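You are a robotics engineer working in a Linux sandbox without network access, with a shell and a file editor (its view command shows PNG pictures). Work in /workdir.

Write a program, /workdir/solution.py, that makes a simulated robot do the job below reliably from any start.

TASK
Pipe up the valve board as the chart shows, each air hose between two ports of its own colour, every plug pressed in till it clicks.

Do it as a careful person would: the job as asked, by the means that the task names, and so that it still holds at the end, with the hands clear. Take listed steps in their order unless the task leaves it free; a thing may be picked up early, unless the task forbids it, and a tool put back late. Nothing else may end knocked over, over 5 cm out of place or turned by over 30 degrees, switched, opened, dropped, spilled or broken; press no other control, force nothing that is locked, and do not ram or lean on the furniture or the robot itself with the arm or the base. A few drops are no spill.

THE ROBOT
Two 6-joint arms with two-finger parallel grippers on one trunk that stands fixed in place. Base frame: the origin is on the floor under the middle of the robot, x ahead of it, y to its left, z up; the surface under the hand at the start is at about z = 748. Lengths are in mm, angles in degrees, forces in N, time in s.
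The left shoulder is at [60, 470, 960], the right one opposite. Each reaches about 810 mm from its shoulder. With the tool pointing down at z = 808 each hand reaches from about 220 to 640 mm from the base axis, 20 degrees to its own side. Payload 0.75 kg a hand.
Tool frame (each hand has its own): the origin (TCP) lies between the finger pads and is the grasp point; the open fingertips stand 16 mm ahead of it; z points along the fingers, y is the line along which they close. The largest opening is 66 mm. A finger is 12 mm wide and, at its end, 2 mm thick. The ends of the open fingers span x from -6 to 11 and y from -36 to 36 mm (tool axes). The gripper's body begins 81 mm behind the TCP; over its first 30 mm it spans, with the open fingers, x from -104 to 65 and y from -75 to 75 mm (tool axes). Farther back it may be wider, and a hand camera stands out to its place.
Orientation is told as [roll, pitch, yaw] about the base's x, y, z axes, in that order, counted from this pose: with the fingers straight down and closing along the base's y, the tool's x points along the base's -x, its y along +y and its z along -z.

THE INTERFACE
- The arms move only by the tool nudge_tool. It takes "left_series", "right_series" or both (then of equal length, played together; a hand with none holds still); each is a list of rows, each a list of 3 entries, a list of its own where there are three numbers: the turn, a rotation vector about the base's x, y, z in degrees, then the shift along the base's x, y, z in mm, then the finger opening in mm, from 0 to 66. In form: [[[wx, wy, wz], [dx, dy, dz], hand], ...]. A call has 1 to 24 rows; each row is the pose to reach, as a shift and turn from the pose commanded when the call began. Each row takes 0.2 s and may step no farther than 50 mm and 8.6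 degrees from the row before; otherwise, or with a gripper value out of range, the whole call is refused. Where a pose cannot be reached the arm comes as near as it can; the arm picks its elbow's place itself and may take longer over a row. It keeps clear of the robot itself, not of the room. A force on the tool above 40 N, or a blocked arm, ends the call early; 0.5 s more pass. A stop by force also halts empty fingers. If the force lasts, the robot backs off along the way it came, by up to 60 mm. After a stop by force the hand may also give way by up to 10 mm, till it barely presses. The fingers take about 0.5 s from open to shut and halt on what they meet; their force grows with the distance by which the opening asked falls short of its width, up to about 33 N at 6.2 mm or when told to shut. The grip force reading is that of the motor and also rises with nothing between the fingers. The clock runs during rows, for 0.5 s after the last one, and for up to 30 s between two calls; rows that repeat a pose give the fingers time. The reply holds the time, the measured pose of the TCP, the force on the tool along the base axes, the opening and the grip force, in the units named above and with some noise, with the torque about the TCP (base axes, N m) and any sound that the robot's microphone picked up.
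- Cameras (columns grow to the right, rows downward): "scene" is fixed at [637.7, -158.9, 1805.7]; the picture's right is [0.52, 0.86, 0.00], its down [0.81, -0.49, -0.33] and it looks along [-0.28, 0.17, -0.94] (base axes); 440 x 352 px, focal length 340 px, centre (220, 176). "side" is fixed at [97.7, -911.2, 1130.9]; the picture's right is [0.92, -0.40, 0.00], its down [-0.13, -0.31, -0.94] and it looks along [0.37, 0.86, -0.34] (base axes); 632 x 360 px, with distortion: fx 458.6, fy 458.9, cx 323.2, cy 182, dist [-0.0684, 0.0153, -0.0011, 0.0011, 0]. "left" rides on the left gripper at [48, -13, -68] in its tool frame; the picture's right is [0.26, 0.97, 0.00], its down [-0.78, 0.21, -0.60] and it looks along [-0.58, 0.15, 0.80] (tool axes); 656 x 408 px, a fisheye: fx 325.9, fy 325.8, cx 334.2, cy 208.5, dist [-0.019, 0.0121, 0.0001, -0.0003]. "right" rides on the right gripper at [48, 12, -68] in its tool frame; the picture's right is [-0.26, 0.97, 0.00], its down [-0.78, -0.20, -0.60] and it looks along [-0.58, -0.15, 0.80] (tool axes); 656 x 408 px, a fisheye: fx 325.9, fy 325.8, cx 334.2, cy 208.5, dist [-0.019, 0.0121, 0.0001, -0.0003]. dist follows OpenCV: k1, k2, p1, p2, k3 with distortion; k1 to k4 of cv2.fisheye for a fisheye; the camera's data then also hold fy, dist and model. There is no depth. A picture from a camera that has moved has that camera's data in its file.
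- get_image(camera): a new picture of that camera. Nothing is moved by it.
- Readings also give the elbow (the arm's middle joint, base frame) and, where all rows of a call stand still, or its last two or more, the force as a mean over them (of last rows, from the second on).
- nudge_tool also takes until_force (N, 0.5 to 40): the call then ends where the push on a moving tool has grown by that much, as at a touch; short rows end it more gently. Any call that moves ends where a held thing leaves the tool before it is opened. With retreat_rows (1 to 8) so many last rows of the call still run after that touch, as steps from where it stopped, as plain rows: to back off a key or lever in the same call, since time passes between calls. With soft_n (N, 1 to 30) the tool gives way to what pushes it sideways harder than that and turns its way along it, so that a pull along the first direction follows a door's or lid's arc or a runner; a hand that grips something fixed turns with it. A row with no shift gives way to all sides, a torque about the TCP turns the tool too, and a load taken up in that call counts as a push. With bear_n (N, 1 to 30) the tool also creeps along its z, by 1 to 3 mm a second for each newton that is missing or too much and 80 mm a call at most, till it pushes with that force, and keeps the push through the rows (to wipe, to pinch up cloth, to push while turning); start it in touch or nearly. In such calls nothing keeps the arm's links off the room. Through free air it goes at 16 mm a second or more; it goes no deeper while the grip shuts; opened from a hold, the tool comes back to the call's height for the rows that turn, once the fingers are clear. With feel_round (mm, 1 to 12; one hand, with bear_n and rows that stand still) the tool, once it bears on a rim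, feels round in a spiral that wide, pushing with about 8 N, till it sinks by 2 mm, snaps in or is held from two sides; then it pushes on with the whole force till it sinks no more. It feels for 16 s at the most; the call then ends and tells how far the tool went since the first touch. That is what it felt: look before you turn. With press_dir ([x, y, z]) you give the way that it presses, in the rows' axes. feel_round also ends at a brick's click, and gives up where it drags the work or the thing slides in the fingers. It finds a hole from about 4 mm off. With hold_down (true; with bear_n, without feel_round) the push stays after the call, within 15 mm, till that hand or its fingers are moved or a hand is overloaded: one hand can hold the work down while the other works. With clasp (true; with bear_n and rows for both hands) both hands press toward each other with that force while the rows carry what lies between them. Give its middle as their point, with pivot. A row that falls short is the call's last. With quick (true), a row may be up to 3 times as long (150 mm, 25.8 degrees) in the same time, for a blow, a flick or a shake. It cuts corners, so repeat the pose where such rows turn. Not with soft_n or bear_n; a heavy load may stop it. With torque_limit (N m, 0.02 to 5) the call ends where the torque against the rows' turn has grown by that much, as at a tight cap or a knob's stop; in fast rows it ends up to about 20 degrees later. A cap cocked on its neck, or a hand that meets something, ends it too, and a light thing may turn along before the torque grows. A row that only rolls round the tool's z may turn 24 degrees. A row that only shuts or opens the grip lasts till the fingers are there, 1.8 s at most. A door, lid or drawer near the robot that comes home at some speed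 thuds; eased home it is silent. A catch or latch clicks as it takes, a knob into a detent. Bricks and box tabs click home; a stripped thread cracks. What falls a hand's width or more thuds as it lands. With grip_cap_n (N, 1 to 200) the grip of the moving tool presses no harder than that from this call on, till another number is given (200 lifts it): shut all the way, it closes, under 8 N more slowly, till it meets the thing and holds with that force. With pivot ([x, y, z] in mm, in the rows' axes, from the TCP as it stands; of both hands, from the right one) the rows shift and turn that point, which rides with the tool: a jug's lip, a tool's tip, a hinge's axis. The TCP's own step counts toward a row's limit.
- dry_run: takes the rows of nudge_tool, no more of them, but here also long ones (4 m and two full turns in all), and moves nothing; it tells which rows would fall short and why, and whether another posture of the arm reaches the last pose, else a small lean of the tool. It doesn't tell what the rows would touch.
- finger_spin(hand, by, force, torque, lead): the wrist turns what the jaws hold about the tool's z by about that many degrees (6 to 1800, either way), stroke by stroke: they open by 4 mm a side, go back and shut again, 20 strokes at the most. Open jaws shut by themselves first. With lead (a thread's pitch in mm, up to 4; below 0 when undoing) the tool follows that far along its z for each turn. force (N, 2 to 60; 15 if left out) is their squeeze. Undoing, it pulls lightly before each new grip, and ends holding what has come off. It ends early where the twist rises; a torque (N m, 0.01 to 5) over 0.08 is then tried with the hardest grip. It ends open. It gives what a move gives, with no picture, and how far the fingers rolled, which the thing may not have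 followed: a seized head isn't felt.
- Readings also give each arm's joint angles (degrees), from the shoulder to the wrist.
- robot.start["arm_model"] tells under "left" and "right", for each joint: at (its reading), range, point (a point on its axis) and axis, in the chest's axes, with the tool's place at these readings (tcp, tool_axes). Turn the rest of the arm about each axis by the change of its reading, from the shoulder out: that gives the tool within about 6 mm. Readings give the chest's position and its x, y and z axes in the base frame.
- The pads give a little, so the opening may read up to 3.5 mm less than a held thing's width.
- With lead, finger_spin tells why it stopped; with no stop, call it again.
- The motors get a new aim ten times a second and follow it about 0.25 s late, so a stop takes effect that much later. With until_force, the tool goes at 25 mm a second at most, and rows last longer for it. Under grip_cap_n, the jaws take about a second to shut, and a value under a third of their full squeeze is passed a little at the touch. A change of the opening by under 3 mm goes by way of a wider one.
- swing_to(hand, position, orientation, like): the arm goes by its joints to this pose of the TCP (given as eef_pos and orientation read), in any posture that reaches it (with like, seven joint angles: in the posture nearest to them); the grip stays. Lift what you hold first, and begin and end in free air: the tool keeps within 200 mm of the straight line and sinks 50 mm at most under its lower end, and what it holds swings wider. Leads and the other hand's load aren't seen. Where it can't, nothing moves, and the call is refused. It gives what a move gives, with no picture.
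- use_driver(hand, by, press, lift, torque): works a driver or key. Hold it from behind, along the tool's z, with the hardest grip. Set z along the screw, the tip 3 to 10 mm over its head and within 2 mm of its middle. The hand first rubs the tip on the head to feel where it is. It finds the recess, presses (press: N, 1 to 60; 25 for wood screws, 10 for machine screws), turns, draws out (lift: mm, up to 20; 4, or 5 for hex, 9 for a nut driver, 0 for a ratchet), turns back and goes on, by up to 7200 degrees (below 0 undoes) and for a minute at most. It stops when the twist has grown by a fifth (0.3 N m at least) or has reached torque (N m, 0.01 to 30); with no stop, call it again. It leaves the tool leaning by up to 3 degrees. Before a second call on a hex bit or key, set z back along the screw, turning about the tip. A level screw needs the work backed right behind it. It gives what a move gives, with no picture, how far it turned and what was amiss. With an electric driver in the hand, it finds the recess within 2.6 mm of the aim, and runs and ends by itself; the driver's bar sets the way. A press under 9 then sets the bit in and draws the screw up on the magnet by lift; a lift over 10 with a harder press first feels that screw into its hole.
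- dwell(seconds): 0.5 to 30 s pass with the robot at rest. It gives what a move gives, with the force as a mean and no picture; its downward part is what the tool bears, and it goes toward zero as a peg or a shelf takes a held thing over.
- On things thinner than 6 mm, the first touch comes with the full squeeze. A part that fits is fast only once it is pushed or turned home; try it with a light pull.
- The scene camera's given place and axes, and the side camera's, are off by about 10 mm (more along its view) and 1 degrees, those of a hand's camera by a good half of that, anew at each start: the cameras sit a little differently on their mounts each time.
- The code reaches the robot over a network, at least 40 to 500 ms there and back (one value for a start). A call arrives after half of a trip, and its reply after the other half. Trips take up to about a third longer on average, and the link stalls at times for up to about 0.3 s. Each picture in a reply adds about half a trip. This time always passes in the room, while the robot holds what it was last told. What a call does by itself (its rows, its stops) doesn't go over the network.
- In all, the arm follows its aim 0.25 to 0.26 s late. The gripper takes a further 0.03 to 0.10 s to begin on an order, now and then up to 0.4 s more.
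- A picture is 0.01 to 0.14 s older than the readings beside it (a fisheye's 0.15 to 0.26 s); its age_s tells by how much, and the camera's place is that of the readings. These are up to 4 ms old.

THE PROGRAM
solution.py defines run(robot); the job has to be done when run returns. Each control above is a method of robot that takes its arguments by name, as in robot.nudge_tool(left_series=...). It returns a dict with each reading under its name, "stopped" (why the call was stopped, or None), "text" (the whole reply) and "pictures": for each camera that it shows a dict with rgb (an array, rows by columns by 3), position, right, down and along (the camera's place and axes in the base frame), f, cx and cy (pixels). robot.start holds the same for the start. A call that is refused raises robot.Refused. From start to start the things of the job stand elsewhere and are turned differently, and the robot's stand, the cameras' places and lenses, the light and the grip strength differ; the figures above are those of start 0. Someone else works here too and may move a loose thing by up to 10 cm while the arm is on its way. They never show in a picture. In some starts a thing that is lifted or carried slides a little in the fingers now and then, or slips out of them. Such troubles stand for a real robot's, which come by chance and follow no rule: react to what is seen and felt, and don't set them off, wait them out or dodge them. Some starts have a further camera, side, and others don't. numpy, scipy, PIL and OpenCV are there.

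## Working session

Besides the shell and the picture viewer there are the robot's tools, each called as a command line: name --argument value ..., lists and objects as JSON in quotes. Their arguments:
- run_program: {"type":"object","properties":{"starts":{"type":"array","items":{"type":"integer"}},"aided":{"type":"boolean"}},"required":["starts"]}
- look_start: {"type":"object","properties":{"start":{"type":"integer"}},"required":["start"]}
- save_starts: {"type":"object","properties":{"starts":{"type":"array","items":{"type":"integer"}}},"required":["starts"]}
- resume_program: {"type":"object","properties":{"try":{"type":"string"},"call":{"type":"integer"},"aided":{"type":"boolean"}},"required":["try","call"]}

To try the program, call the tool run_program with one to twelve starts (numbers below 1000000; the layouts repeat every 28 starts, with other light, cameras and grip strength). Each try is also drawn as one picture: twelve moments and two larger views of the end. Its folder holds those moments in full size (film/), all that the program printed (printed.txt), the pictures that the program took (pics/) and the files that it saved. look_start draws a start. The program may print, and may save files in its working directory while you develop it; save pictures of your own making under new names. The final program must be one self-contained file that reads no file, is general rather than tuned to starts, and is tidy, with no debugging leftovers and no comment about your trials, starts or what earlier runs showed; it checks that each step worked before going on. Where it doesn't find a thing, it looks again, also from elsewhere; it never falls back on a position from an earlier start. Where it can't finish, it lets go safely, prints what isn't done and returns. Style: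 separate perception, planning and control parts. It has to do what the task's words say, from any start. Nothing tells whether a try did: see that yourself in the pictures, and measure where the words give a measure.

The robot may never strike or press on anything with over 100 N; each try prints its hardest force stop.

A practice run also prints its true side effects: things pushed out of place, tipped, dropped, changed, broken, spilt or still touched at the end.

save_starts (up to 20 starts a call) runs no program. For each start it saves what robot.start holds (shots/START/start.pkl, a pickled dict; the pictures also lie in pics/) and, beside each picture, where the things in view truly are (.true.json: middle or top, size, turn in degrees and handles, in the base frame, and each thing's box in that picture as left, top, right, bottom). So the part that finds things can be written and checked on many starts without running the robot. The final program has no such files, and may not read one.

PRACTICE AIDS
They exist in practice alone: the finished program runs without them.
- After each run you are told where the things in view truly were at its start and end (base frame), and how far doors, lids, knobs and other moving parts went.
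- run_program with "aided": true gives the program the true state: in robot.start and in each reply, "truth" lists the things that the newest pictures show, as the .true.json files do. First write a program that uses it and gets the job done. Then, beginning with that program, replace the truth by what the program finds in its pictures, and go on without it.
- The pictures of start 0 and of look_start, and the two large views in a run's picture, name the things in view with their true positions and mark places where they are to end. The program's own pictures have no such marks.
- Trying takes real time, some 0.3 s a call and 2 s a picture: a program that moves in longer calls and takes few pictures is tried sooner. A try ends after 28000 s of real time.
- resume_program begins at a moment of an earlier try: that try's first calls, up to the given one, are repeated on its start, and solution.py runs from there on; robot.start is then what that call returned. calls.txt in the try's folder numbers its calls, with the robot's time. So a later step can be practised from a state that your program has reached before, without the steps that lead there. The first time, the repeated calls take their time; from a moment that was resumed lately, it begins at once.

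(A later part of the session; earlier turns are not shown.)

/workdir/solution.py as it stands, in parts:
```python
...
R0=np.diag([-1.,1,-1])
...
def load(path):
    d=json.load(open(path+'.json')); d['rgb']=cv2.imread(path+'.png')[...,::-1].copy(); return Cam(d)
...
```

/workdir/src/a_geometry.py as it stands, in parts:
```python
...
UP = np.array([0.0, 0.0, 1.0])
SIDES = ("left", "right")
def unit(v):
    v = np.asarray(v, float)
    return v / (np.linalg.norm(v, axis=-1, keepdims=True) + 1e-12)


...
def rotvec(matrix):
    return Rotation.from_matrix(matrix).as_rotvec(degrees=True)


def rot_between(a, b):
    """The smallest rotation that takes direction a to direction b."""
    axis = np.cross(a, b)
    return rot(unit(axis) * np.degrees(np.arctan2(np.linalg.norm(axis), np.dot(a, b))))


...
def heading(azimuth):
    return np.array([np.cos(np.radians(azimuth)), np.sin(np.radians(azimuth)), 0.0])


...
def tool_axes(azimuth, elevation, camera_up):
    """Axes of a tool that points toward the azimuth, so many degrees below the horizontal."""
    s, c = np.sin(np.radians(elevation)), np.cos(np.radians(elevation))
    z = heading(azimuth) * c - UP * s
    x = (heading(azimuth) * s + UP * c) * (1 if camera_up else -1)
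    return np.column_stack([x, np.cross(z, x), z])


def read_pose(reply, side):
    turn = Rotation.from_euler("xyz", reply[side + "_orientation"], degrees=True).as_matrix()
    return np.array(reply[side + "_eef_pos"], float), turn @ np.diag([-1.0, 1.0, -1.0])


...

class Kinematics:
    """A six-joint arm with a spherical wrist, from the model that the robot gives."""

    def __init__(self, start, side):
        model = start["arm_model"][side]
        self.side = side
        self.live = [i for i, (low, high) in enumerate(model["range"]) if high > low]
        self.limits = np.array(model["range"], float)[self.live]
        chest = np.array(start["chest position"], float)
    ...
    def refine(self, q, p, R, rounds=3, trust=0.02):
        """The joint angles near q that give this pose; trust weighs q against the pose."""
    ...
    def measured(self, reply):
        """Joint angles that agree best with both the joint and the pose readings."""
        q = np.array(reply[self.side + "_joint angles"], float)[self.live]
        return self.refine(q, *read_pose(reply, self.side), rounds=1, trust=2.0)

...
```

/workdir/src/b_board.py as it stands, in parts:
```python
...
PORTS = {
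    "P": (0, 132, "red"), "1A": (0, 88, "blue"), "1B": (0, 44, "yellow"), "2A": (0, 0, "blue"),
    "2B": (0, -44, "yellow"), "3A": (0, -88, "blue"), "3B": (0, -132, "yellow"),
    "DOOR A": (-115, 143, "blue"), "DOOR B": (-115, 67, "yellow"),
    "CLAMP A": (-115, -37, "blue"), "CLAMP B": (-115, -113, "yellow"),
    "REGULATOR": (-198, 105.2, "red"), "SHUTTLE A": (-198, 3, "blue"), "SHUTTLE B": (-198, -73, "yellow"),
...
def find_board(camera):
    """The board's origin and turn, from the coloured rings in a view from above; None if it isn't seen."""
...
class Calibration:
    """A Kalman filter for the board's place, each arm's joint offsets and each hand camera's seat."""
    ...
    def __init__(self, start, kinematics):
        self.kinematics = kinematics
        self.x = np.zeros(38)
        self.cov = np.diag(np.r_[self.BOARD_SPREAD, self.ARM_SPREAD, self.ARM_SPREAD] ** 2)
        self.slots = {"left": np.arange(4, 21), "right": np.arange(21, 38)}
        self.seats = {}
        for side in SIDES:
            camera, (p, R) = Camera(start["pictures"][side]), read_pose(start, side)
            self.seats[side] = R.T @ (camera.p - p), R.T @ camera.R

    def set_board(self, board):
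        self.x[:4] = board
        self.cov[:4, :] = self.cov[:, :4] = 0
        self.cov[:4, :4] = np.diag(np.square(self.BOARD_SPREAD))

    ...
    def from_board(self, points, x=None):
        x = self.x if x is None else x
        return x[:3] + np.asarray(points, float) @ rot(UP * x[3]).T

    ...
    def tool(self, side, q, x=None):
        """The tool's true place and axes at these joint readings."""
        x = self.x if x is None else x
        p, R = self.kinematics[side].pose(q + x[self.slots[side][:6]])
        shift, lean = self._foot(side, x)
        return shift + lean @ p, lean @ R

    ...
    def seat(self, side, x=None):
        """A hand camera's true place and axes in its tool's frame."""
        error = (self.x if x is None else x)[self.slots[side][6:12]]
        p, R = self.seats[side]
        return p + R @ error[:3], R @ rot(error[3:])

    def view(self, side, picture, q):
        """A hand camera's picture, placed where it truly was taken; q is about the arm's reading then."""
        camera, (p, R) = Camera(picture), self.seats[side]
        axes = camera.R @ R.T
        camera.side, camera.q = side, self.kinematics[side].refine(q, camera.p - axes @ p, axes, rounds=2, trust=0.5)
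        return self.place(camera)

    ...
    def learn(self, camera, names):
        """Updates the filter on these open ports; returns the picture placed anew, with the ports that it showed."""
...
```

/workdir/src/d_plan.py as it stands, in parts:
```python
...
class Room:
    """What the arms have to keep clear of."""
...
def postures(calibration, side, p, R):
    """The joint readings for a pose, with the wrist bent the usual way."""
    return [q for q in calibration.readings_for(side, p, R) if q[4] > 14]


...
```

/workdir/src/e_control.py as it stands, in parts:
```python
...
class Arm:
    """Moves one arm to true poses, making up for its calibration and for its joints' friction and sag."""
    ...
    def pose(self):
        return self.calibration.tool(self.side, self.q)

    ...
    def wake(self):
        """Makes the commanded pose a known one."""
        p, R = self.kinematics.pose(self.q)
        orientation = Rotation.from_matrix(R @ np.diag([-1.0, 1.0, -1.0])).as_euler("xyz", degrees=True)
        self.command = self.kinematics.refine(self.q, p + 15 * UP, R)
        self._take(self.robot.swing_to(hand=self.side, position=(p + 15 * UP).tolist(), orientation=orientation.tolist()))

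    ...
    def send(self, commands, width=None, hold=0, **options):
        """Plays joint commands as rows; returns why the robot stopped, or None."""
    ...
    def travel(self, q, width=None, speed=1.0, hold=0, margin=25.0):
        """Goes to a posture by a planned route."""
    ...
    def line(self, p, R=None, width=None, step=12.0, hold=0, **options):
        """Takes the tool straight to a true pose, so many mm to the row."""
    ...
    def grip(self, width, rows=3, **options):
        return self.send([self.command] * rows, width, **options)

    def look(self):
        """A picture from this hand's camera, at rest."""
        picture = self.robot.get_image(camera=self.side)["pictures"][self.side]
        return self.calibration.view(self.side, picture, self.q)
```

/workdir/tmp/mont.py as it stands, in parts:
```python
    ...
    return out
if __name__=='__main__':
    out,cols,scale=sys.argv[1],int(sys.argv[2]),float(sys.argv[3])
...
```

View /workdir/tmp/a.png

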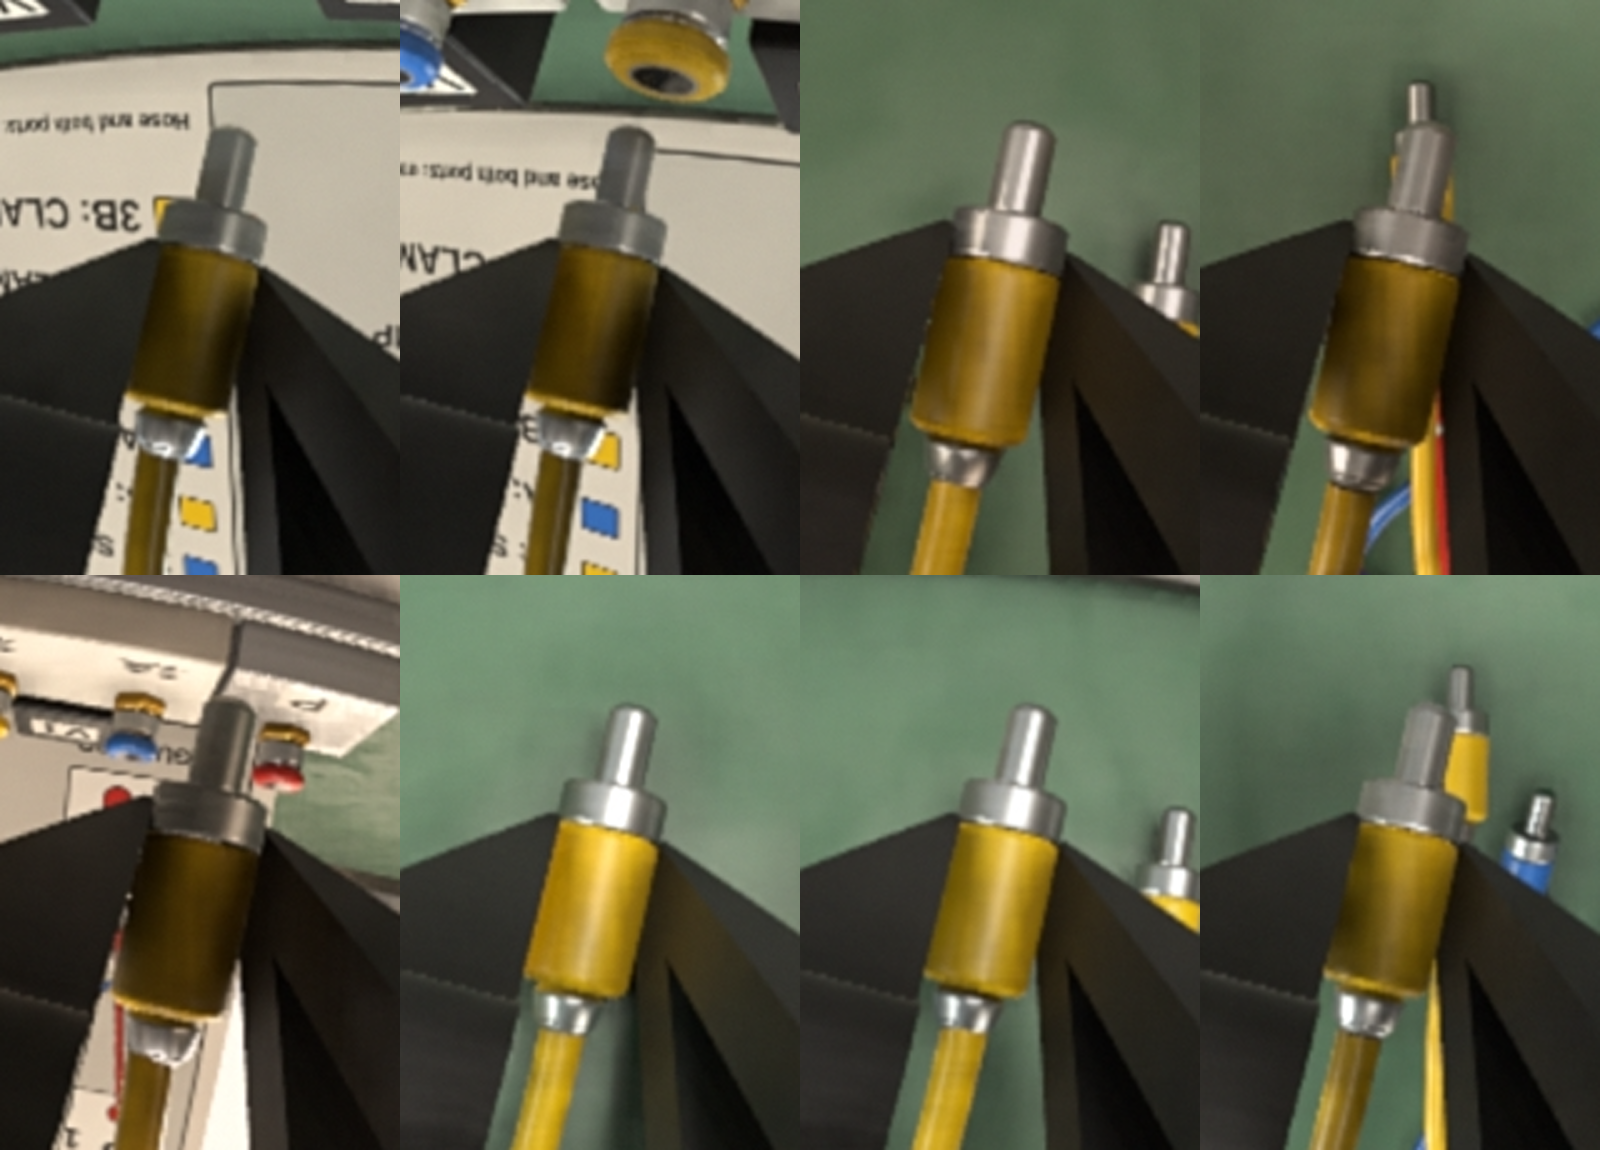

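```bash
cd /workdir; cat > src/x_dev.py <<'E'


# ---- development only ----
import pickle, time
np.set_printoptions(precision=2,suppress=True,linewidth=200)
class Spy:
    def __init__(s,robot): s.r=robot; s.start=robot.start; s.Refused=robot.Refused; s.log=[]; s.n=0; s.f=open('log.txt','w'); s.truth=robot.start.get('truth'); s.t=0; s.marks=[]
    def __getattr__(s,name):
        def call(**kw):
            r=getattr(s.r,name)(**kw); s.n+=1; s.t=r.get('time_s',s.t)
            if r.get('truth'): s.truth=r['truth']
            s.log.append((name,kw,r))
            if 'text' in r and name!='get_image':
                extra=[l for l in r['text'].split('\n') if not l.startswith(('left','right','chest','time_s','stops so far'))]
                if extra: s.say('   TEXT',extra)
            return r
        return call
    def say(s,*a): print('[%d %.0fs]'%(s.n,s.t),*a,file=s.f,flush=True)
    def mark(s,tag,**d): s.marks.append((s.n,tag,pickle.loads(pickle.dumps(d))))
    def dump(s): pickle.dump((s.start,s.log,s.marks),open('log.pkl','wb'))
def things(robot,name):
    t=robot.truth; t=t['things'] if isinstance(t,dict) else t
    return [x for x in t if name in x['name']]
E
cat > src/x_exp1.py <<'E'
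TOUR=[((-90,60,170),-30,80,False),((-60,70,100),-60,60,True),((-80,70,100),-100,55,True),((-130,40,70),-90,42,False),((-150,10,70),-10,42,False),((-70,60,80),-25,42,False)]
def park(arm):
    sg=1 if arm.side=='left' else -1
    arm.travel(postures(arm.calibration,arm.side,np.array([300,sg*360,1000.]),tool_axes(-sg*40,75,False))[0])
def setup(robot):
    K={s:Kinematics(robot.start,s) for s in SIDES}; C=Calibration(robot.start,K); room=Room(C)
    A={s:Arm(robot,s,room) for s in SIDES}
    V={s:C.view(s,robot.start['pictures'][s],A[s].q) for s in SIDES}
    C.set_board(find_board(V['right']))
    for s in('right','left'): C.learn(V[s],PORTS)
    for s in SIDES: A[s].wake()
    park(A['left'])
    for s in('right','left'):
        a=A[s]; sg=1 if s=='left' else -1
        for (x,y,z),az,el,up in TOUR:
            q=postures(C,s,C.from_board([x,sg*y,z]),tool_axes(sg*az,el,up))
            if not q: robot.say('no posture',s,x,y); continue
            try: a.travel(q[0],hold=3)
            except Trouble as e: robot.say('trouble',e); continue
            v=C.learn(a.look(),PORTS); robot.say(s,len(v.ports),'qerr',a.q-q[0])
        park(a)
    robot.say(C.x[:4],C.x[4:21],C.x[21:]); robot.mark('cal',x=C.x,cov=C.cov)
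    return C,room,A
def run(robot):
    robot=Spy(robot)
    try: exp(robot)
    finally: robot.dump()
def exp(robot):
    C,room,A=setup(robot); a=A['left']; say=robot.say
    tr=[t for t in robot.start['truth']['things'] if t['name']=='yellow hose plug' and t['centre'][1]>0] if isinstance(robot.start['truth'],dict) else [t for t in robot.start['truth'] if t['name']=='yellow hose plug' and t['centre'][1]>0]
    key=int(round(robot.start['left_eef_pos'][0]*10))%4
    t=sorted(tr,key=lambda t:t['centre'][0])[-(key%2)]
    az=t['yaw']-90; ax=heading(az); c=np.array(t['centre'])-5*ax; say('plug',t,'table',C.table_z)
    R=tool_axes(az,55,True); G=np.array([1.5,0,11.2]); p=c-R@G
    a.travel(postures(C,'left',p+UP*60,R)[0],width=30,hold=2); a.look()
    a.line(p+UP*15,R,hold=2); robot.mark('pre',c=c,ax=ax,q=a.q); a.look()
    for h in(8,4,1,-1,-3):
        a.line(p+UP*h,R,step=3); say('h',h,a.pose[0]-p,rotvec(a.pose[1]@R.T),a.opening,a.reply['left_finger_force'],a.reply['left_contact_force'])
    a.grip(0,rows=4); P,Rm=a.pose; say('grip',P-p,a.opening,a.reply['left_finger_force']); a.look()
    g=Rm.T@(c-P); g[1]=0; d=Rm.T@ax; d[1]=0; d=unit(d); tip=g+24*d; say('in hand',g,d); robot.mark('grip',g=g,d=d,q=a.q)
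    a.line(P+UP*120,Rm,step=25,hold=2); a.look()
    name,azi=[('1B',-60),('DOOR B',-80),('SHUTTLE B',-30),('1B',-20)][key]
    R=tool_axes(azi,36,False); R=rot_between(R@d,-UP)@R
    port=C.port(name); say(name,azi,'port',port)
    a.travel(postures(C,'left',port+UP*110-R@tip,R)[0],speed=0.8)
    def at(h,off=np.zeros(3),**kw):
        st=a.line(port+UP*h+off-R@tip,R,**kw); P,Rm=a.pose
        say('at',h,off[:2],'tip',P+Rm@tip-port,'tilt',(Rm@d*57.3)[:2],'F',a.reply['left_contact_force'],'w',a.opening,st); return P+Rm@tip-port
    at(30); at(14,step=5,hold=3); v=C.learn(a.look(),PORTS); P,Rm=a.pose
    local=P+Rm@(v.tool[1].T@(C.port(name)-v.tool[0])); say('ports',v.ports,'moved',C.port(name)-port,'local',local-C.port(name),robot.truth); port=local
    for k in range(3):
        a.send([a.command]*2); say('rest',a.q,a.pose[0]+a.pose[1]@tip-port)
    f=heading(azi); s=np.cross(UP,f)
    for off in(2*f,-2*f,2*s,-2*s,3.5*f,-3.5*f,0*f):
        at(8,off,step=4); at(4,off,step=2); at(2,off,step=2); at(-2,off,step=2); e=at(-5,off,step=2); robot.mark('probe',off=off,e=e); a.look()
        if off.any(): at(8,off,step=4)
    for h in(-8,-11,-14,-17,-20,-24,-28,-32):
        at(h,step=2); 
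        if 'click' in a.reply['text'] or a.reply['stopped']: break
    a.look(); say(robot.truth)
    at(-9,step=3); at(-5,step=3); at(-1,step=3); a.look(); at(-9,step=3)
    a.grip(30); a.look(); P,Rm=a.pose
    a.line(P-Rm[:,2]*50,Rm,hold=3); a.look(); say(robot.truth)
    a.line(P-Rm[:,2]*110+UP*30,Rm,width=66,hold=5); a.look(); say(robot.truth)
    for c in('side','scene'): robot.get_image(camera=c)
    say(robot.truth)
    b=A['right']; b.travel(postures(C,'right',port+[-40,-130,70],tool_axes(70,45,False))[0],hold=3); b.look(); say(robot.truth)
E
cat src/a_geometry.py src/b_board.py src/d_plan.py src/e_control.py src/x_dev.py src/x_exp1.py > solution.py
python3 - <<'E'
import pickle
for st in range(28):
    S=pickle.load(open(f'shots/{st}/start.pkl','rb')); print(st,int(round(S['left_eef_pos'][0]*10))%4,end=' | ')
print()
LOG,MOV=pickle.load(open('runs/006_start3/log.pkl','rb')); print(str(LOG[0][2]['truth'])[:300])
E
cat > tmp/fake.py <<'E'
# kinematic stand-in for the robot, to catch programming errors
import pickle,sys,os,numpy as np
from scipy.spatial.transform import Rotation
class Fake:
    class Refused(Exception): pass
    def __init__(s,st,G):
        s.start=pickle.load(open(f'/workdir/shots/{st}/start.pkl','rb')); s.G=G; s.K={k:G['Kinematics'](s.start,k) for k in('left','right')}
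        import json; th={}
        for c in('scene','side','left','right'):
            for t in json.load(open(f'/workdir/shots/{st}/pics/000_{c}.true.json'))['things']: th[str(t['centre'])]=t
        s.start['truth']=list(th.values())
        s.q={k:s.K[k].measured(s.start) for k in s.K}; s.cmd={k:s.K[k].pose(s.q[k]) for k in s.K}; s.w={k:66 for k in s.K}; s.t=0
        s.seat={}
        for k in s.K:
            c=G['Camera'](s.start['pictures'][k]); p,R=s.K[k].pose(s.q[k]); s.seat[k]=(R.T@(c.p-p),R.T@c.R)
    def reply(s):
        r=dict(s.start); r['time_s']=s.t; r['text']=''; r['pictures']={}
        for k in s.K:
            p,R=s.K[k].pose(s.q[k]); r[k+'_eef_pos']=p.tolist(); r[k+'_orientation']=Rotation.from_matrix(R@np.diag([-1.,1,-1])).as_euler('xyz',degrees=True).tolist(); r[k+'_joint angles']=np.insert(s.q[k],2,0).tolist(); r[k+'_width']=max(12.7,s.w[k])
        return r
    def set(s,k,p,R):
        q=s.K[k].refine(s.q[k],p,R,rounds=8); s.cmd[k]=(p,R); s.qc=q
        lo=np.array([-.12,-2.6,-.7,-.2,-.2,-.2]); hi=np.array([.12,-.26,.1,.2,.2,.2]); s.q[k]=q-np.clip(q-s.q[k],lo,hi)
    def swing_to(s,hand,position,orientation):
        s.set(hand,np.array(position),Rotation.from_euler('xyz',orientation,degrees=True).as_matrix()@np.diag([-1.,1,-1])); s.t+=1; return s.reply()
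    def nudge_tool(s,**kw):
        for k in s.K:
            rows=kw.get(k+'_series')
            if not rows: continue
            assert len(rows)<=24; p0,R0=s.cmd[k]
            for w,d,g in rows:
                p,R=p0+d,s.G['rot'](w)@R0
                assert np.linalg.norm(p-s.cmd[k][0])<50 and np.linalg.norm(s.G['rotvec'](R@s.cmd[k][1].T))<8.6
                s.set(k,p,R); s.w[k]=g
            s.t+=0.5+0.2*len(rows)
        return s.reply()
    def get_image(s,camera):
        d=dict(s.start['pictures'][camera])
        if camera in s.K:
            p,R=s.K[camera].pose(s.q[camera]); cp,cR=p+R@s.seat[camera][0],R@s.seat[camera][1]; d.update(position=cp,right=cR[:,0],down=cR[:,1],along=cR[:,2],rgb=d['rgb']*0)
        return {'pictures':{camera:d}}
if __name__=='__main__':
    G={}; exec(compile(open('/workdir/solution.py').read(),'solution.py','exec'),G); os.chdir('/tmp')
    for st in sys.argv[1:]: G['run'](Fake(int(st),G))
E
time python3 tmp/fake.py 0; cut -c1-200 /tmp/log.txt | head -50
```

```text
0 3 | 1 1 | 2 3 | 3 3 | 4 1 | 5 2 | 6 2 | 7 2 | 8 1 | 9 1 | 10 0 | 11 0 | 12 0 | 13 2 | 14 3 | 15 3 | 16 1 | 17 3 | 18 1 | 19 1 | 20 0 | 21 2 | 22 0 | 23 1 | 24 3 | 25 0 | 26 1 | 27 1 | 
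[{'name': 'red air hose', 'centre': [332.0, 324.0, 748.0], 'corners': [[261.0, 257.0, 746.0], [306.0, 230.0, 747.0], [385.0, 381.0, 751.0], [357.0, 403.0, 751.0]], 'top_z': 751.0}, {'name': 'red hose plug', 'centre': [248.0, 236.0, 746.0], 'size': [14.0, 12.0, 38.0], 'yaw': -32.0, 'tilt': 90, 'foot_
[1 1s]    TEXT ['']
[2 2s]    TEXT ['']
[3 4s]    TEXT ['']
[4 7s]    TEXT ['']
[5 7s] right 0 qerr [ 0.   -0.01 -0.1  -0.03 -0.07  0.  ]
[6 10s]    TEXT ['']
[7 13s]    TEXT ['']
[8 13s] right 0 qerr [-0.    0.15 -0.03  0.12 -0.14 -0.  ]
[9 16s]    TEXT ['']
[10 16s] right 0 qerr [-0.   -0.   -0.04  0.31 -0.04 -0.  ]
[11 19s]    TEXT ['']
[12 22s]    TEXT ['']
[13 22s] right 0 qerr [0.   0.27 0.02 0.29 0.06 0.  ]
[14 26s]    TEXT ['']
[15 29s]    TEXT ['']
[16 29s] right 0 qerr [ 0.    0.02  0.01 -0.29  0.06 -0.  ]
[17 31s]    TEXT ['']
[18 31s] right 0 qerr [ 0.    0.3   0.   -0.14  0.02 -0.  ]
[19 34s]    TEXT ['']
[20 38s]    TEXT ['']
[21 38s] left 0 qerr [ 0.   -0.06 -0.09 -0.04 -0.08  0.  ]
[22 41s]    TEXT ['']
[23 44s]    TEXT ['']
[24 44s] left 0 qerr [-0.   -0.26 -0.05  0.08 -0.16 -0.  ]
[25 47s]    TEXT ['']
[26 47s] left 0 qerr [-0.   -0.04 -0.09  0.3  -0.08 -0.  ]
[27 50s]    TEXT ['']
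[28 54s]    TEXT ['']
[29 54s] left 0 qerr [ 0.   -0.11 -0.01  0.29 -0.    0.  ]
[30 59s]    TEXT ['']
[31 59s] left 0 qerr [-0.   -0.04 -0.02 -0.37  0.   -0.  ]
[32 61s]    TEXT ['']
[33 61s] left 0 qerr [ 0.   -0.15 -0.03 -0.21 -0.06 -0.  ]
[34 64s]    TEXT ['']
[34 64s] [534.36 -50.24 792.31   0.42] [ 0.81 -0.14 -0.24  0.46 -1.32 -1.74 -1.37 -0.47 -6.58 -0.06 -0.14  0.09 -0.12 -0.22  0.05 -0.02 -0.06] [ 0.18  0.04 -0.1   0.23 -0.92 -0.56  1.39  0.22  1.56  0
[34 64s] plug {'name': 'yellow hose plug', 'centre': [502.0, 191.0, 746.0], 'size': [14.0, 12.0, 38.0], 'yaw': -8.0, 'tilt': 90, 'foot_top_z': [737.0, 755.0], 'box': [565, 135, 590, 150]} table 737.30
[35 69s]    TEXT ['']
[37 71s]    TEXT ['']
[39 72s]    TEXT ['']
[39 72s] h 8 [-0.56 -0.32  8.1 ] [-0.14  0.17  0.11] 30.0 0.1 [-0.4, -0.6, -0.3]
[40 73s]    TEXT ['']
[40 73s] h 4 [-0.68  0.03  3.86] [-0.02  0.13  0.01] 30.0 0.1 [-0.4, -0.6, -0.3]
[41 74s]    TEXT ['']
[41 74s] h 1 [-0.56 -0.43  1.16] [-0.17  0.18  0.15] 30.0 0.1 [-0.4, -0.6, -0.3]
[42 74s]    TEXT ['']
[42 74s] h -1 [-0.65 -0.16 -1.02] [-0.09  0.16  0.07] 30.0 0.1 [-0.4, -0.6, -0.3]
[43 75s]    TEXT ['']
[43 75s] h -3 [-0.74  0.11 -3.2 ] [-0.    0.13 -0.01] 30.0 0.1 [-0.4, -0.6, -0.3]
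[44 76s]    TEXT ['']
[44 76s] grip [-0.74  0.11 -3.2 ] 12.7 0.1
real	0m8.453s
user	0m8.342s
sys	0m0.232s
```

```bash
cd /workdir; sed -i "s/if not l.startswith(('left','right','chest','time_s','stops so far'))/if l and not l.startswith(('left','right','chest','time_s','stops so far'))/" src/x_dev.py; cat src/a_geometry.py src/b_board.py src/d_plan.py src/e_control.py src/x_dev.py src/x_exp1.py > solution.py; for s in 2 5 10 13 16 20; do python3 tmp/fake.py $s 2>&1 | tail -1; grep -c "" /tmp/log.txt; grep "trouble\|no post" /tmp/log.txt; done
```

```text
86
86
86
86
[16 29s] no posture right -70 60
[17 32s] no posture left -90 60
IndexError: list index out of range
14
86
```

run_program --starts '[0,2,5,10,13,20]' --aided true

```text
start 0: the program ran to its end; ended at 190 s after 126 calls; force stops 0; side effects: none; picture: runs/007_start0/film.png
truly, at the start (base frame, mm): red air hose middle [346.0, 304.0, 746.0]; red hose plug middle [255.0, 225.0, 746.0], turned -39.0 degrees; red hose plug middle [292.0, 197.0, 746.0], turned -37.0 degrees; blue air hose middle [413.0, 336.0, 745.0]; blue hose plug middle [384.0, 223.0, 747.0], turned -10.0 degrees; blue hose plug middle [423.0, 215.0, 746.0], turned -5.0 degrees; yellow air hose middle [347.0, -436.0, 744.0]; yellow hose plug middle [295.0, -327.0, 746.0], turned 16.0 degrees; yellow hose plug middle [330.0, -320.0, 746.0], turned 19.0 degrees; blue air hose middle [409.0, -410.0, 745.0]; blue hose plug middle [398.0, -293.0, 746.0], turned -4.0 degrees; blue hose plug middle [413.0, -292.0, 746.0], turned 6.0 degrees; yellow air hose middle [496.0, 311.0, 744.0]; yellow hose plug middle [457.0, 197.0, 746.0], turned -8.0 degrees; yellow hose plug middle [502.0, 191.0, 746.0],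 turned -8.0 degrees; blue air hose middle [612.0, 321.0, 744.0]
truly, at the end (base frame, mm): red air hose middle [346.0, 304.0, 746.0]; red hose plug middle [255.0, 225.0, 746.0], turned -39.0 degrees; red hose plug middle [292.0, 197.0, 746.0], turned -37.0 degrees; blue air hose middle [413.0, 336.0, 745.0]; blue hose plug middle [384.0, 223.0, 747.0], turned -10.0 degrees; blue hose plug middle [423.0, 215.0, 746.0], turned -5.0 degrees; yellow air hose middle [347.0, -436.0, 744.0]; yellow hose plug middle [295.0, -327.0, 746.0], turned 16.0 degrees; yellow hose plug middle [330.0, -320.0, 746.0], turned 19.0 degrees; blue air hose middle [409.0, -410.0, 745.0]; blue hose plug middle [398.0, -293.0, 746.0], turned -4.0 degrees; blue hose plug middle [413.0, -292.0, 746.0], turned 6.0 degrees; yellow air hose middle [483.0, 73.0, 789.0]; yellow hose plug middle [598.0, 34.0, 766.0], turned -128.0 degrees; yellow hose plug middle [565.0, -13.0, 786.0], turned -126.0 degrees; blue air hose middle [612.0, 321.0, 744.0]

start 2: the program ran to its end; ended at 194 s after 127 calls; force stops 0; side effects: none; picture: runs/007_start2/film.png
truly, at the start (base frame, mm): red air hose middle [324.0, 426.0, 744.0]; red hose plug middle [279.0, 315.0, 746.0], turned -11.0 degrees; red hose plug middle [324.0, 306.0, 746.0], turned -11.0 degrees; blue air hose middle [404.0, 396.0, 744.0]; blue hose plug middle [372.0, 281.0, 746.0], turned -5.0 degrees; blue hose plug middle [418.0, 278.0, 746.0], turned -5.0 degrees; yellow air hose middle [317.0, -290.0, 744.0]; yellow hose plug middle [327.0, -170.0, 746.0], turned -16.0 degrees; yellow hose plug middle [371.0, -183.0, 746.0], turned -16.0 degrees; blue air hose middle [402.0, -329.0, 744.0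]; blue hose plug middle [421.0, -211.0, 746.0], turned -20.0 degrees; blue hose plug middle [464.0, -227.0, 746.0], turned -20.0 degrees; yellow air hose middle [477.0, 414.0, 744.0]; yellow hose plug middle [469.0, 294.0, 746.0], turned 7.0 degrees; yellow hose plug middle [514.0, 300.0, 746.0], turned 7.0 degrees; blue air hose middle [621.0, 402.0, 744.0]
truly, at the end (base frame, mm): red air hose middle [324.0, 426.0, 744.0]; red hose plug middle [279.0, 315.0, 746.0], turned -11.0 degrees; red hose plug middle [324.0, 306.0, 746.0], turned -11.0 degrees; blue air hose middle [404.0, 396.0, 744.0]; blue hose plug middle [372.0, 281.0, 746.0], turned -5.0 degrees; blue hose plug middle [418.0, 278.0, 746.0], turned -5.0 degrees; yellow air hose middle [317.0, -290.0, 744.0]; yellow hose plug middle [327.0, -170.0, 746.0], turned -16.0 degrees; yellow hose plug middle [371.0, -183.0, 746.0], turned -16.0 degrees; blue air hose middle [402.0, -329.0, 744.0]; blue hose plug middle [421.0, -211.0, 746.0], turned -20.0 degrees; blue hose plug middle [464.0, -227.0, 746.0], turned -20.0 degrees; yellow air hose middle [578.0, 137.0, 899.0]; yellow hose plug middle [570.0, 164.0, 767.0], turned 160.0 degrees; yellow hose plug middle [532.0, 94.0, 808.0], turned 162.0 degrees; blue air hose middle [621.0, 402.0, 744.0]

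start 5: the program ran to its end; ended at 177 s after 128 calls; force stops 0; side effects: none; picture: runs/007_start5/film.png
truly, at the start (base frame, mm): red air hose middle [396.0, 348.0, 750.0]; red hose plug middle [300.0, 283.0, 747.0], turned 117.0 degrees; red hose plug middle [342.0, 247.0, 748.0], turned 168.0 degrees; blue air hose middle [410.0, 370.0, 746.0]; blue hose plug middle [398.0, 252.0, 747.0], turned -1.0 degrees; blue hose plug middle [425.0, 253.0, 746.0], turned -3.0 degrees; yellow air hose middle [353.0, -364.0, 744.0]; yellow hose plug middle [301.0, -256.0, 746.0], turned 15.0 degrees; yellow hose plug middle [345.0, -244.0, 746.0], turned 15.0 degrees; blue air hose middle [439.0, -392.0, 744.0]; blue hose plug middle [412.0, -275.0, 746.0], turned 2.0 degrees; blue hose plug middle [458.0, -274.0, 746.0], turned 2.0 degrees; yellow air hose middle [503.0, 356.0, 744.0]; yellow hose plug middle [472.0, 240.0, 746.0], turned -4.0 degrees; yellow hose plug middle [518.0, 237.0, 746.0], turned -4.0 degrees; blue air hose middle [575.0, 352.0, 744.0]
truly, at the end (base frame, mm): red air hose middle [396.0, 348.0, 750.0]; red hose plug middle [300.0, 283.0, 747.0], turned 117.0 degrees; red hose plug middle [342.0, 247.0, 748.0], turned 168.0 degrees; blue air hose middle [410.0, 370.0, 746.0]; blue hose plug middle [398.0, 252.0, 747.0], turned -1.0 degrees; blue hose plug middle [425.0, 253.0, 746.0], turned -3.0 degrees; yellow air hose middle [353.0, -364.0, 744.0]; yellow hose plug middle [301.0, -256.0, 746.0], turned 15.0 degrees; yellow hose plug middle [345.0, -244.0, 746.0], turned 15.0 degrees; blue air hose middle [439.0, -392.0, 744.0]; blue hose plug middle [412.0, -275.0, 746.0], turned 2.0 degrees; blue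 hose plug middle [458.0, -274.0, 746.0], turned 2.0 degrees; yellow air hose middle [346.0, 56.0, 811.0]; yellow hose plug middle [336.0, -70.0, 810.0], turned -169.0 degrees; yellow hose plug middle [476.0, 145.0, 759.0], turned 80.0 degrees; blue air hose middle [575.0, 352.0, 744.0]

start 10: the program ran to its end; ended at 220 s after 126 calls; force stops 0; side effects: none; picture: runs/007_start10/film.png
truly, at the start (base frame, mm): red air hose middle [288.0, 392.0, 744.0]; red hose plug middle [272.0, 274.0, 746.0], turned 3.0 degrees; red hose plug middle [318.0, 276.0, 746.0], turned 3.0 degrees; blue air hose middle [436.0, 410.0, 745.0]; blue hose plug middle [388.0, 304.0, 746.0], turned -14.0 degrees; blue hose plug middle [412.0, 293.0, 746.0], turned -21.0 degrees; yellow air hose middle [374.0, -351.0, 744.0]; yellow hose plug middle [331.0, -239.0, 746.0], turned 10.0 degrees; yellow hose plug middle [377.0, -231.0, 746.0], turned 10.0 degrees; blue air hose middle [435.0, -285.0, 744.0]; blue hose plug middle [409.0, -168.0, 746.0], turned 2.0 degrees; blue hose plug middle [455.0, -166.0, 746.0], turned 2.0 degrees; yellow air hose middle [443.0, 424.0, 748.0]; yellow hose plug middle [478.0, 313.0, 746.0], turned -168.0 degrees; yellow hose plug middle [503.0, 327.0, 747.0], turned -150.0 degrees; blue air hose middle [568.0, 390.0, 744.0]
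truly, at the end (base frame, mm): red air hose middle [288.0, 392.0, 744.0]; red hose plug middle [272.0, 274.0, 746.0], turned 3.0 degrees; red hose plug middle [318.0, 276.0, 746.0], turned 3.0 degrees; blue air hose middle [509.0, 255.0, 761.0]; blue hose plug middle [392.0, 258.0, 748.0], turned -88.0 degrees; blue hose plug middle [396.0, 243.0, 746.0], turned -92.0 degrees; yellow air hose middle [374.0, -351.0, 744.0]; yellow hose plug middle [331.0, -239.0, 746.0], turned 10.0 degrees; yellow hose plug middle [377.0, -231.0, 746.0], turned 10.0 degrees; blue air hose middle [435.0, -285.0, 744.0]; blue hose plug middle [409.0, -168.0, 746.0], turned 2.0 degrees; blue hose plug middle [455.0, -166.0, 746.0], turned 2.0 degrees; yellow air hose middle [455.0, 200.0, 778.0]; yellow hose plug middle [536.0, 89.0, 809.0], turned -130.0 degrees; yellow hose plug middle [355.0, 104.0, 756.0], turned 127.0 degrees; blue air hose middle [578.0, 385.0, 744.0]

start 13: the program ran to its end; ended at 205 s after 123 calls; force stops 0; side effects: none; picture: runs/007_start13/film.png
truly, at the start (base frame, mm): red air hose middle [323.0, 243.0, 744.0]; red hose plug middle [285.0, 129.0, 746.0], turned -7.0 degrees; red hose plug middle [331.0, 123.0, 746.0], turned -7.0 degrees; blue air hose middle [401.0, 294.0, 744.0]; blue hose plug middle [365.0, 180.0, 746.0], turned -6.0 degrees; blue hose plug middle [411.0, 175.0, 746.0], turned -6.0 degrees; yellow air hose middle [328.0, -566.0, 744.0]; yellow hose plug middle [286.0, -454.0, 746.0], turned 10.0 degrees; yellow hose plug middle [320.0, -447.0, 746.0], turned 15.0 degrees; blue air hose middle [397.0, -510.0, 744.0]; blue hose plug middle [405.0, -391.0, 746.0], turned -16.0 degrees; blue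 hose plug middle [449.0, -401.0, 746.0], turned -15.0 degrees; yellow air hose middle [474.0, 272.0, 744.0]; yellow hose plug middle [447.0, 155.0, 746.0], turned -2.0 degrees; yellow hose plug middle [493.0, 153.0, 746.0], turned -2.0 degrees; blue air hose middle [633.0, 251.0, 744.0]
truly, at the end (base frame, mm): red air hose middle [323.0, 243.0, 744.0]; red hose plug middle [285.0, 129.0, 746.0], turned -7.0 degrees; red hose plug middle [331.0, 123.0, 746.0], turned -7.0 degrees; blue air hose middle [401.0, 294.0, 744.0]; blue hose plug middle [365.0, 180.0, 746.0], turned -6.0 degrees; blue hose plug middle [411.0, 175.0, 746.0], turned -6.0 degrees; yellow air hose middle [328.0, -566.0, 744.0]; yellow hose plug middle [286.0, -454.0, 746.0], turned 10.0 degrees; yellow hose plug middle [320.0, -447.0, 746.0], turned 15.0 degrees; blue air hose middle [397.0, -510.0, 744.0]; blue hose plug middle [405.0, -391.0, 746.0], turned -16.0 degrees; blue hose plug middle [449.0, -401.0, 746.0], turned -15.0 degrees; yellow air hose middle [255.0, -219.0, 747.0]; yellow hose plug middle [379.0, -229.0, 756.0], turned -87.0 degrees; yellow hose plug middle [345.0, -302.0, 747.0], turned -130.0 degrees; blue air hose middle [633.0, 251.0, 744.0]

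start 20: the program crashed; ended at 95 s after 48 calls; force stops 0; side effects: none; picture: runs/007_start20/film.png
truly, at the start (base frame, mm): red air hose middle [243.0, 279.0, 744.0]; red hose plug middle [254.0, 159.0, 746.0], turned 16.0 degrees; red hose plug middle [298.0, 172.0, 746.0], turned 16.0 degrees; blue air hose middle [349.0, 334.0, 745.0]; blue hose plug middle [369.0, 220.0, 746.0], turned 19.0 degrees; blue hose plug middle [341.0, 221.0, 747.0], turned -22.0 degrees; yellow air hose middle [268.0, -392.0, 744.0]; yellow hose plug middle [248.0, -274.0, 746.0], turned -2.0 degrees; yellow hose plug middle [294.0, -275.0, 746.0], turned -2.0 degrees; blue air hose middle [422.0, -409.0, 744.0]; blue hose plug middle [403.0, -291.0, 746.0], turned -2.0 degrees; blue hose plug middle [449.0, -293.0, 746.0], turned -2.0 degrees; yellow air hose middle [462.0, 278.0, 744.0]; yellow hose plug middle [451.0, 160.0, 746.0], turned 4.0 degrees; yellow hose plug middle [475.0, 162.0, 746.0], turned -4.0 degrees; blue air hose middle [676.0, 310.0, 744.0]
truly, at the end (base frame, mm): red air hose middle [243.0, 279.0, 744.0]; red hose plug middle [254.0, 159.0, 746.0], turned 16.0 degrees; red hose plug middle [298.0, 172.0, 746.0], turned 16.0 degrees; blue air hose middle [349.0, 334.0, 745.0]; blue hose plug middle [369.0, 220.0, 746.0], turned 19.0 degrees; blue hose plug middle [341.0, 221.0, 747.0], turned -22.0 degrees; yellow air hose middle [268.0, -392.0, 744.0]; yellow hose plug middle [248.0, -274.0, 746.0], turned -2.0 degrees; yellow hose plug middle [294.0, -275.0, 746.0], turned -2.0 degrees; blue air hose middle [422.0, -409.0, 744.0]; blue hose plug middle [403.0, -291.0, 746.0], turned -2.0 degrees; blue hose plug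 middle [449.0, -293.0, 746.0], turned -2.0 degrees; yellow air hose middle [444.0, 271.0, 744.0]; yellow hose plug middle [438.0, 151.0, 746.0], turned 8.0 degrees; yellow hose plug middle [480.0, 156.0, 746.0], turned 5.0 degrees; blue air hose middle [676.0, 310.0, 744.0]
Traceback (most recent call last):
  File "solution.py", line 826, in run
    try: exp(robot)
         ~~~^^^^^^^
  File "solution.py", line 845, in exp
    a.travel(postures(C,'left',port+UP*110-R@tip,R)[0],speed=0.8)
    ~~~~~~~~^^^^^^^^^^^^^^^^^^^^^^^^^^^^^^^^^^^^^^^^^^^^^^^^^^^^^
  File "solution.py", line 757, in travel
    raise Trouble(stopped)
<run_path>.Trouble: stopped in row 1 (left hand): the held thing left the tool; the commanded pose is now the measured one
```

```bash
cd /workdir; cut -c1-220 runs/007_start2/log.txt | sed "s/\[{'name.*//" 
```

```text
[5 9s] right 9 qerr [-0.17 -0.81  1.6  -0.1  -1.16 -0.11]
[8 16s] right 7 qerr [-0.05  0.04 -0.07  0.3  -0.1  -0.14]
[10 19s] right 8 qerr [-0.07  0.03 -0.1   0.28  0.13 -0.14]
[13 27s] right 10 qerr [ 0.06 -0.01 -0.11 -0.08 -0.06  0.44]
[15 33s] right 11 qerr [-0.06  0.05  0.24 -0.56 -0.37  0.57]
[17 36s] right 7 qerr [ 0.22 -0.54  0.86 -1.11  0.04  1.16]
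[20 43s] left 8 qerr [ 0.22  0.14 -0.43  0.01  0.32  0.26]
[23 50s] left 8 qerr [ 0.07  0.12 -0.04 -0.22  0.04  0.56]
[25 53s] left 8 qerr [-0.04 -0.05  0.21  0.13 -0.14 -0.06]
[28 62s] left 8 qerr [-0.11  0.21 -0.1  -0.04  0.23  0.51]
[31 69s] left 11 qerr [ 0.23  0.43 -0.16 -0.35  0.19  0.42]
[33 72s] left 7 qerr [-0.02  0.07  0.23  0.05 -0.17 -0.08]
[34 76s] [529.4   48.47 796.47   0.11] [-0.6   0.2   0.08  1.96  1.04 -2.01  0.35  5.22  1.   -0.27 -0.1   0.1   0.27  0.18  0.43  0.01 -0.26] [ 0.71  0.23 -0.5  -2.45  1.69 -1.34 -5.17 -0.67 -0.55 -0.18 -0.08 -0.1  -0.2
[34 76s] plug {'name': 'yellow hose plug', 'centre': [514.0, 300.0, 746.0], 'size': [14.0, 12.0, 38.0], 'yaw': 7.0, 'tilt': 90, 'foot_top_z': [737.0, 755.0]} table 741.4669593050533
[39 85s] h 8 [ 0.74 -0.42  9.11] [-0.11 -0.39 -0.11] 30.1 0.2 [-4.3, 0.7, 4.7]
[40 86s] h 4 [ 0.36 -0.22  5.43] [-0.   -0.21 -0.  ] 30.1 0.1 [-6.8, 0.9, 5.8]
[41 87s] h 1 [-0.43  0.08  1.06] [0.04 0.05 0.14] 30.1 0.0 [-11.0, 0.4, 6.4]
[42 88s] h -1 [ 0.22 -0.18  0.84] [-0.04 -0.17  0.07] 30.1 0.0 [-5.9, 1.8, 6.9]
[43 89s] h -3 [ 0.6  -0.12  0.73] [-0.12 -0.16  0.16] 30.7 1.4 [-14.3, 2.3, 11.4]
[44 91s] grip [ 0.3  -0.98  0.56] 12.8 32.8
[45 91s] in hand [ 0.31  0.   11.08] [0.82 0.   0.58]
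[47 93s] 1B -20 port [529.32  92.47 796.47]
[50 102s] at 30 [0. 0.] tip [-1.49 -0.59 32.29] tilt [-0.17 -0.14] F [1.9, -2.1, 4.1] w 12.7 None
[51 104s] at 14 [0. 0.] tip [-0.15  1.79 13.08] tilt [-0.21  0.25] F [-6.6, 7.6, 6.7] w 12.7 None
[52 104s] ports ['P', '1A', '1B', '2A', '2B', '3A', '3B'] moved [ 0.11 -0.05 -0.11] local [ 0.07 -0.3  -0.15] 
[53 106s] rest [  46.55   36.74   97.24 -106.01   20.64  122.99] [ 0.07  1.91 13.42]
[54 107s] rest [  46.56   36.76   97.21 -106.     20.68  123.  ] [ 0.18  1.81 13.48]
[55 108s] rest [  46.56   36.78   97.18 -106.01   20.68  122.99] [ 0.26  1.73 13.48]
[56 109s] at 8 [ 1.88 -0.68] tip [1.27 0.22 7.67] tilt [-0.31  0.25] F [-7.9, 8.1, 6.3] w 12.7 None
[57 110s] at 4 [ 1.88 -0.68] tip [ 2.69 -1.24  5.75] tilt [ 0.22 -0.18] F [-0.9, 0.3, 4.8] w 12.7 None
[58 111s] at 2 [ 1.88 -0.68] tip [ 2.9  -1.03  3.11] tilt [ 0.29 -0.29] F [0.4, 0.1, 4.3] w 12.7 None
[59 113s] at -2 [ 1.88 -0.68] tip [ 2.1  -1.16 -0.16] tilt [ 0.13 -0.11] F [-4.3, 1.4, 7.2] w 12.7 None
[60 114s] at -5 [ 1.88 -0.68] tip [ 2.18 -1.19 -0.52] tilt [ 0.15 -0.12] F [-11.1, 9.3, 10.5] w 12.7 None
[62 116s] at 8 [ 1.88 -0.68] tip [ 2.23 -1.13  7.28] tilt [-0.04 -0.19] F [6.0, -5.9, -9.1] w 12.7 None
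[63 117s] at 8 [-1.88  0.68] tip [-2.67  1.58  6.27] tilt [-0.27  0.09] F [11.6, -11.0, -8.9] w 12.7 None
[64 118s] at 4 [-1.88  0.68] tip [-2.8   1.87  2.68] tilt [-0.26  0.28] F [-8.9, 9.4, 5.2] w 12.7 None
[65 119s] at 2 [-1.88  0.68] tip [-2.37  1.38  1.18] tilt [-0.25  0.3 ] F [-9.0, 8.9, 6.6] w 12.7 None
[66 120s] at -2 [-1.88  0.68] tip [-1.12  0.52  1.07] tilt [0.23 0.14] F [-9.1, 9.4, 9.1] w 12.7 None
[67 121s] at -5 [-1.88  0.68] tip [-0.18 -1.15  1.09] tilt [ 0.69 -0.35] F [-1.0, 0.6, 6.6] w 12.7 None
[69 122s] at 8 [-1.88  0.68] tip [-2.16  1.54  5.42] tilt [0.13 0.04] F [9.8, -10.5, -9.4] w 12.7 None
[70 123s] at 8 [0.68 1.88] tip [-1.81  2.81  4.82] tilt [-0.4   0.32] F [-1.5, 0.0, -7.6] w 12.7 None
[71 124s] at 4 [0.68 1.88] tip [0.83 1.79 4.82] tilt [ 0.19 -0.24] F [-5.4, 4.7, 5.0] w 12.7 None
[72 126s] at 2 [0.68 1.88] tip [0.85 2.78 1.39] tilt [ 0.07 -0.07] F [-7.7, 6.9, 6.4] w 12.7 None
[73 127s] at -2 [0.68 1.88] tip [1.6  2.09 1.16] tilt [ 0.46 -0.14] F [-8.8, 9.9, 9.6] w 12.7 None
[74 128s] at -5 [0.68 1.88] tip [ 1.63 -0.86 -0.57] tilt [ 0.59 -0.14] F [-6.0, 5.3, 6.5] w 12.7 None
[76 130s] at 8 [0.68 1.88] tip [-0.8  1.1  5.7] tilt [-0.05  0.27] F [9.1, -10.4, -10.5] w 12.7 None
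[77 131s] at 8 [-0.68 -1.88] tip [-0.08 -3.56  9.79] tilt [ 0.03 -0.25] F [0.7, 1.9, -3.9] w 12.7 None
[78 132s] at 4 [-0.68 -1.88] tip [-0.32 -2.97  3.66] tilt [ 0.13 -0.1 ] F [2.9, -1.9, 3.9] w 12.7 None
[79 133s] at 2 [-0.68 -1.88] tip [-1.14 -1.82  1.72] tilt [ 0.14 -0.07] F [2.6, -1.6, 3.8] w 12.7 None
[80 134s] at -2 [-0.68 -1.88] tip [-0.89 -1.71  1.21] tilt [ 0.09 -0.38] F [-7.0, 8.3, 9.0] w 12.7 None
[81 136s] at -5 [-0.68 -1.88] tip [ 1.44 -0.7  -1.89] tilt [ 0.56 -0.21] F [-8.2, 10.2, 8.3] w 12.7 None
[83 137s] at 8 [-0.68 -1.88] tip [ 1.22 -2.28  7.11] tilt [ 0.47 -0.26] F [7.6, -6.9, -9.7] w 12.7 None
[84 138s] at 8 [ 3.29 -1.2 ] tip [ 2.98 -1.22  7.66] tilt [ 0.22 -0.12] F [-3.8, 1.4, -7.0] w 12.7 None
[85 139s] at 4 [ 3.29 -1.2 ] tip [3.18 0.92 3.03] tilt [-0.18  0.37] F [-9.1, 10.4, 5.9] w 12.7 None
[86 140s] at 2 [ 3.29 -1.2 ] tip [ 3.51 -2.37  3.19] tilt [ 0.22 -0.26] F [-6.3, 5.3, 5.6] w 12.7 None
[87 142s] at -2 [ 3.29 -1.2 ] tip [ 3.82 -2.58  1.34] tilt [ 0.37 -0.14] F [-6.9, 8.6, 5.6] w 12.7 None
[88 143s] at -5 [ 3.29 -1.2 ] tip [ 4.68 -3.08  1.23] tilt [ 0.62 -0.25] F [-5.4, 4.4, 8.8] w 12.7 None
[90 145s] at 8 [ 3.29 -1.2 ] tip [ 3.51 -0.39  6.79] tilt [0.04 0.13] F [9.3, -10.3, -11.4] w 12.7 None
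[91 146s] at 8 [-3.29  1.2 ] tip [-2.58  1.5   5.57] tilt [-0.36  0.09] F [10.7, -10.5, -9.2] w 12.7 None
[92 147s] at 4 [-3.29  1.2 ] tip [-3.39  1.33  4.05] tilt [-0.17  0.08] F [1.0, 0.0, 4.2] w 12.7 None
[93 148s] at 2 [-3.29  1.2 ] tip [-3.46  1.25  2.22] tilt [-0.12  0.14] F [1.8, -0.6, 4.6] w 12.7 None
[94 149s] at -2 [-3.29  1.2 ] tip [-3.35  1.31  1.11] tilt [0.2  0.04] F [-1.3, 3.2, 7.5] w 12.7 None
[95 151s] at -5 [-3.29  1.2 ] tip [-2.52  0.04  1.15] tilt [ 0.52 -0.39] F [-8.2, 8.7, 9.9] w 12.7 None
[97 152s] at 8 [-3.29  1.2 ] tip [-3.63  0.81  6.8 ] tilt [-0.13  0.14] F [1.3, -2.0, -8.6] w 12.7 None
[98 153s] at 8 [ 0. -0.] tip [-0.66  1.32  8.15] tilt [-0.19 -0.04] F [-10.0, 8.5, 4.9] w 12.7 None
[99 154s] at 4 [ 0. -0.] tip [-0.    0.98  3.51] tilt [-0.14  0.1 ] F [-6.6, 8.6, 5.5] w 12.7 None
[100 155s] at 2 [ 0. -0.] tip [-0.16  0.1   2.  ] tilt [0.05 0.01] F [-6.8, 7.8, 7.1] w 12.7 None
[101 156s] at -2 [ 0. -0.] tip [ 1.26 -0.35 -0.18] tilt [ 0.37 -0.08] F [-6.1, 7.8, 7.1] w 12.7 None
[102 158s] at -5 [ 0. -0.] tip [ 1.17 -0.6  -1.37] tilt [ 0.36 -0.2 ] F [-2.8, 4.5, 7.1] w 12.7 None
[104 160s] at -8 [0. 0.] tip [ 1.14 -0.6  -4.05] tilt [ 0.43 -0.07] F [-5.9, 5.2, 6.6] w 12.7 None
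[105 161s] at -11 [0. 0.] tip [ 1.4  -0.58 -5.08] tilt [ 0.55 -0.19] F [-9.4, 7.4, 10.6] w 12.7 None
[106 163s] at -14 [0. 0.] tip [ 1.95 -1.09 -6.61] tilt [ 0.71 -0.26] F [-15.1, 14.6, 16.1] w 12.7 None
[107 165s] at -17 [0. 0.] tip [ 3.3  -1.52 -7.06] tilt [ 1.08 -0.43] F [-12.9, 9.2, 13.4] w 12.7 None
[108 167s] at -20 [0. 0.] tip [ 3.66 -1.75 -7.18] tilt [ 1.06 -0.43] F [-12.5, 12.0, 14.1] w 12.7 None
[109 169s] at -24 [0. 0.] tip [ 4.13 -2.24 -7.66] tilt [ 1.45 -0.71] F [-5.6, 7.2, 15.8] w 12.7 None
[110 172s] at -28 [0. 0.] tip [ 5.82 -2.63 -8.67] tilt [ 1.73 -0.93] F [-12.6, 12.3, 16.8] w 12.9 None
[111 175s] at -32 [0. 0.] tip [ 6.83 -3.09 -9.34] tilt [ 2.06 -1.04] F [-18.2, 14.1, 22.0] w 12.9 None
[112 175s] 
[113 177s] at -9 [0. 0.] tip [ 0.93  0.2  -8.22] tilt [0.13 0.11] F [13.6, -13.2, -11.5] w 12.3 None
[114 178s] at -5 [0. 0.] tip [-0.15  0.41 -8.2 ] tilt [-0.16  0.08] F [18.7, -15.2, -17.2] w 11.2 None
[115 180s] at -1 [0. 0.] tip [-0.72  0.84 -7.99] tilt [-0.29  0.37] F [17.9, -15.2, -18.0] w 11.1 None
[117 181s] at -9 [0. 0.] tip [-0.4   0.34 -8.06] tilt [0.06 0.06] F [0.6, 0.8, 5.3] w 11.1 None
[121 186s] 
[123 189s] 
[125 189s] 
[127 194s] 
```

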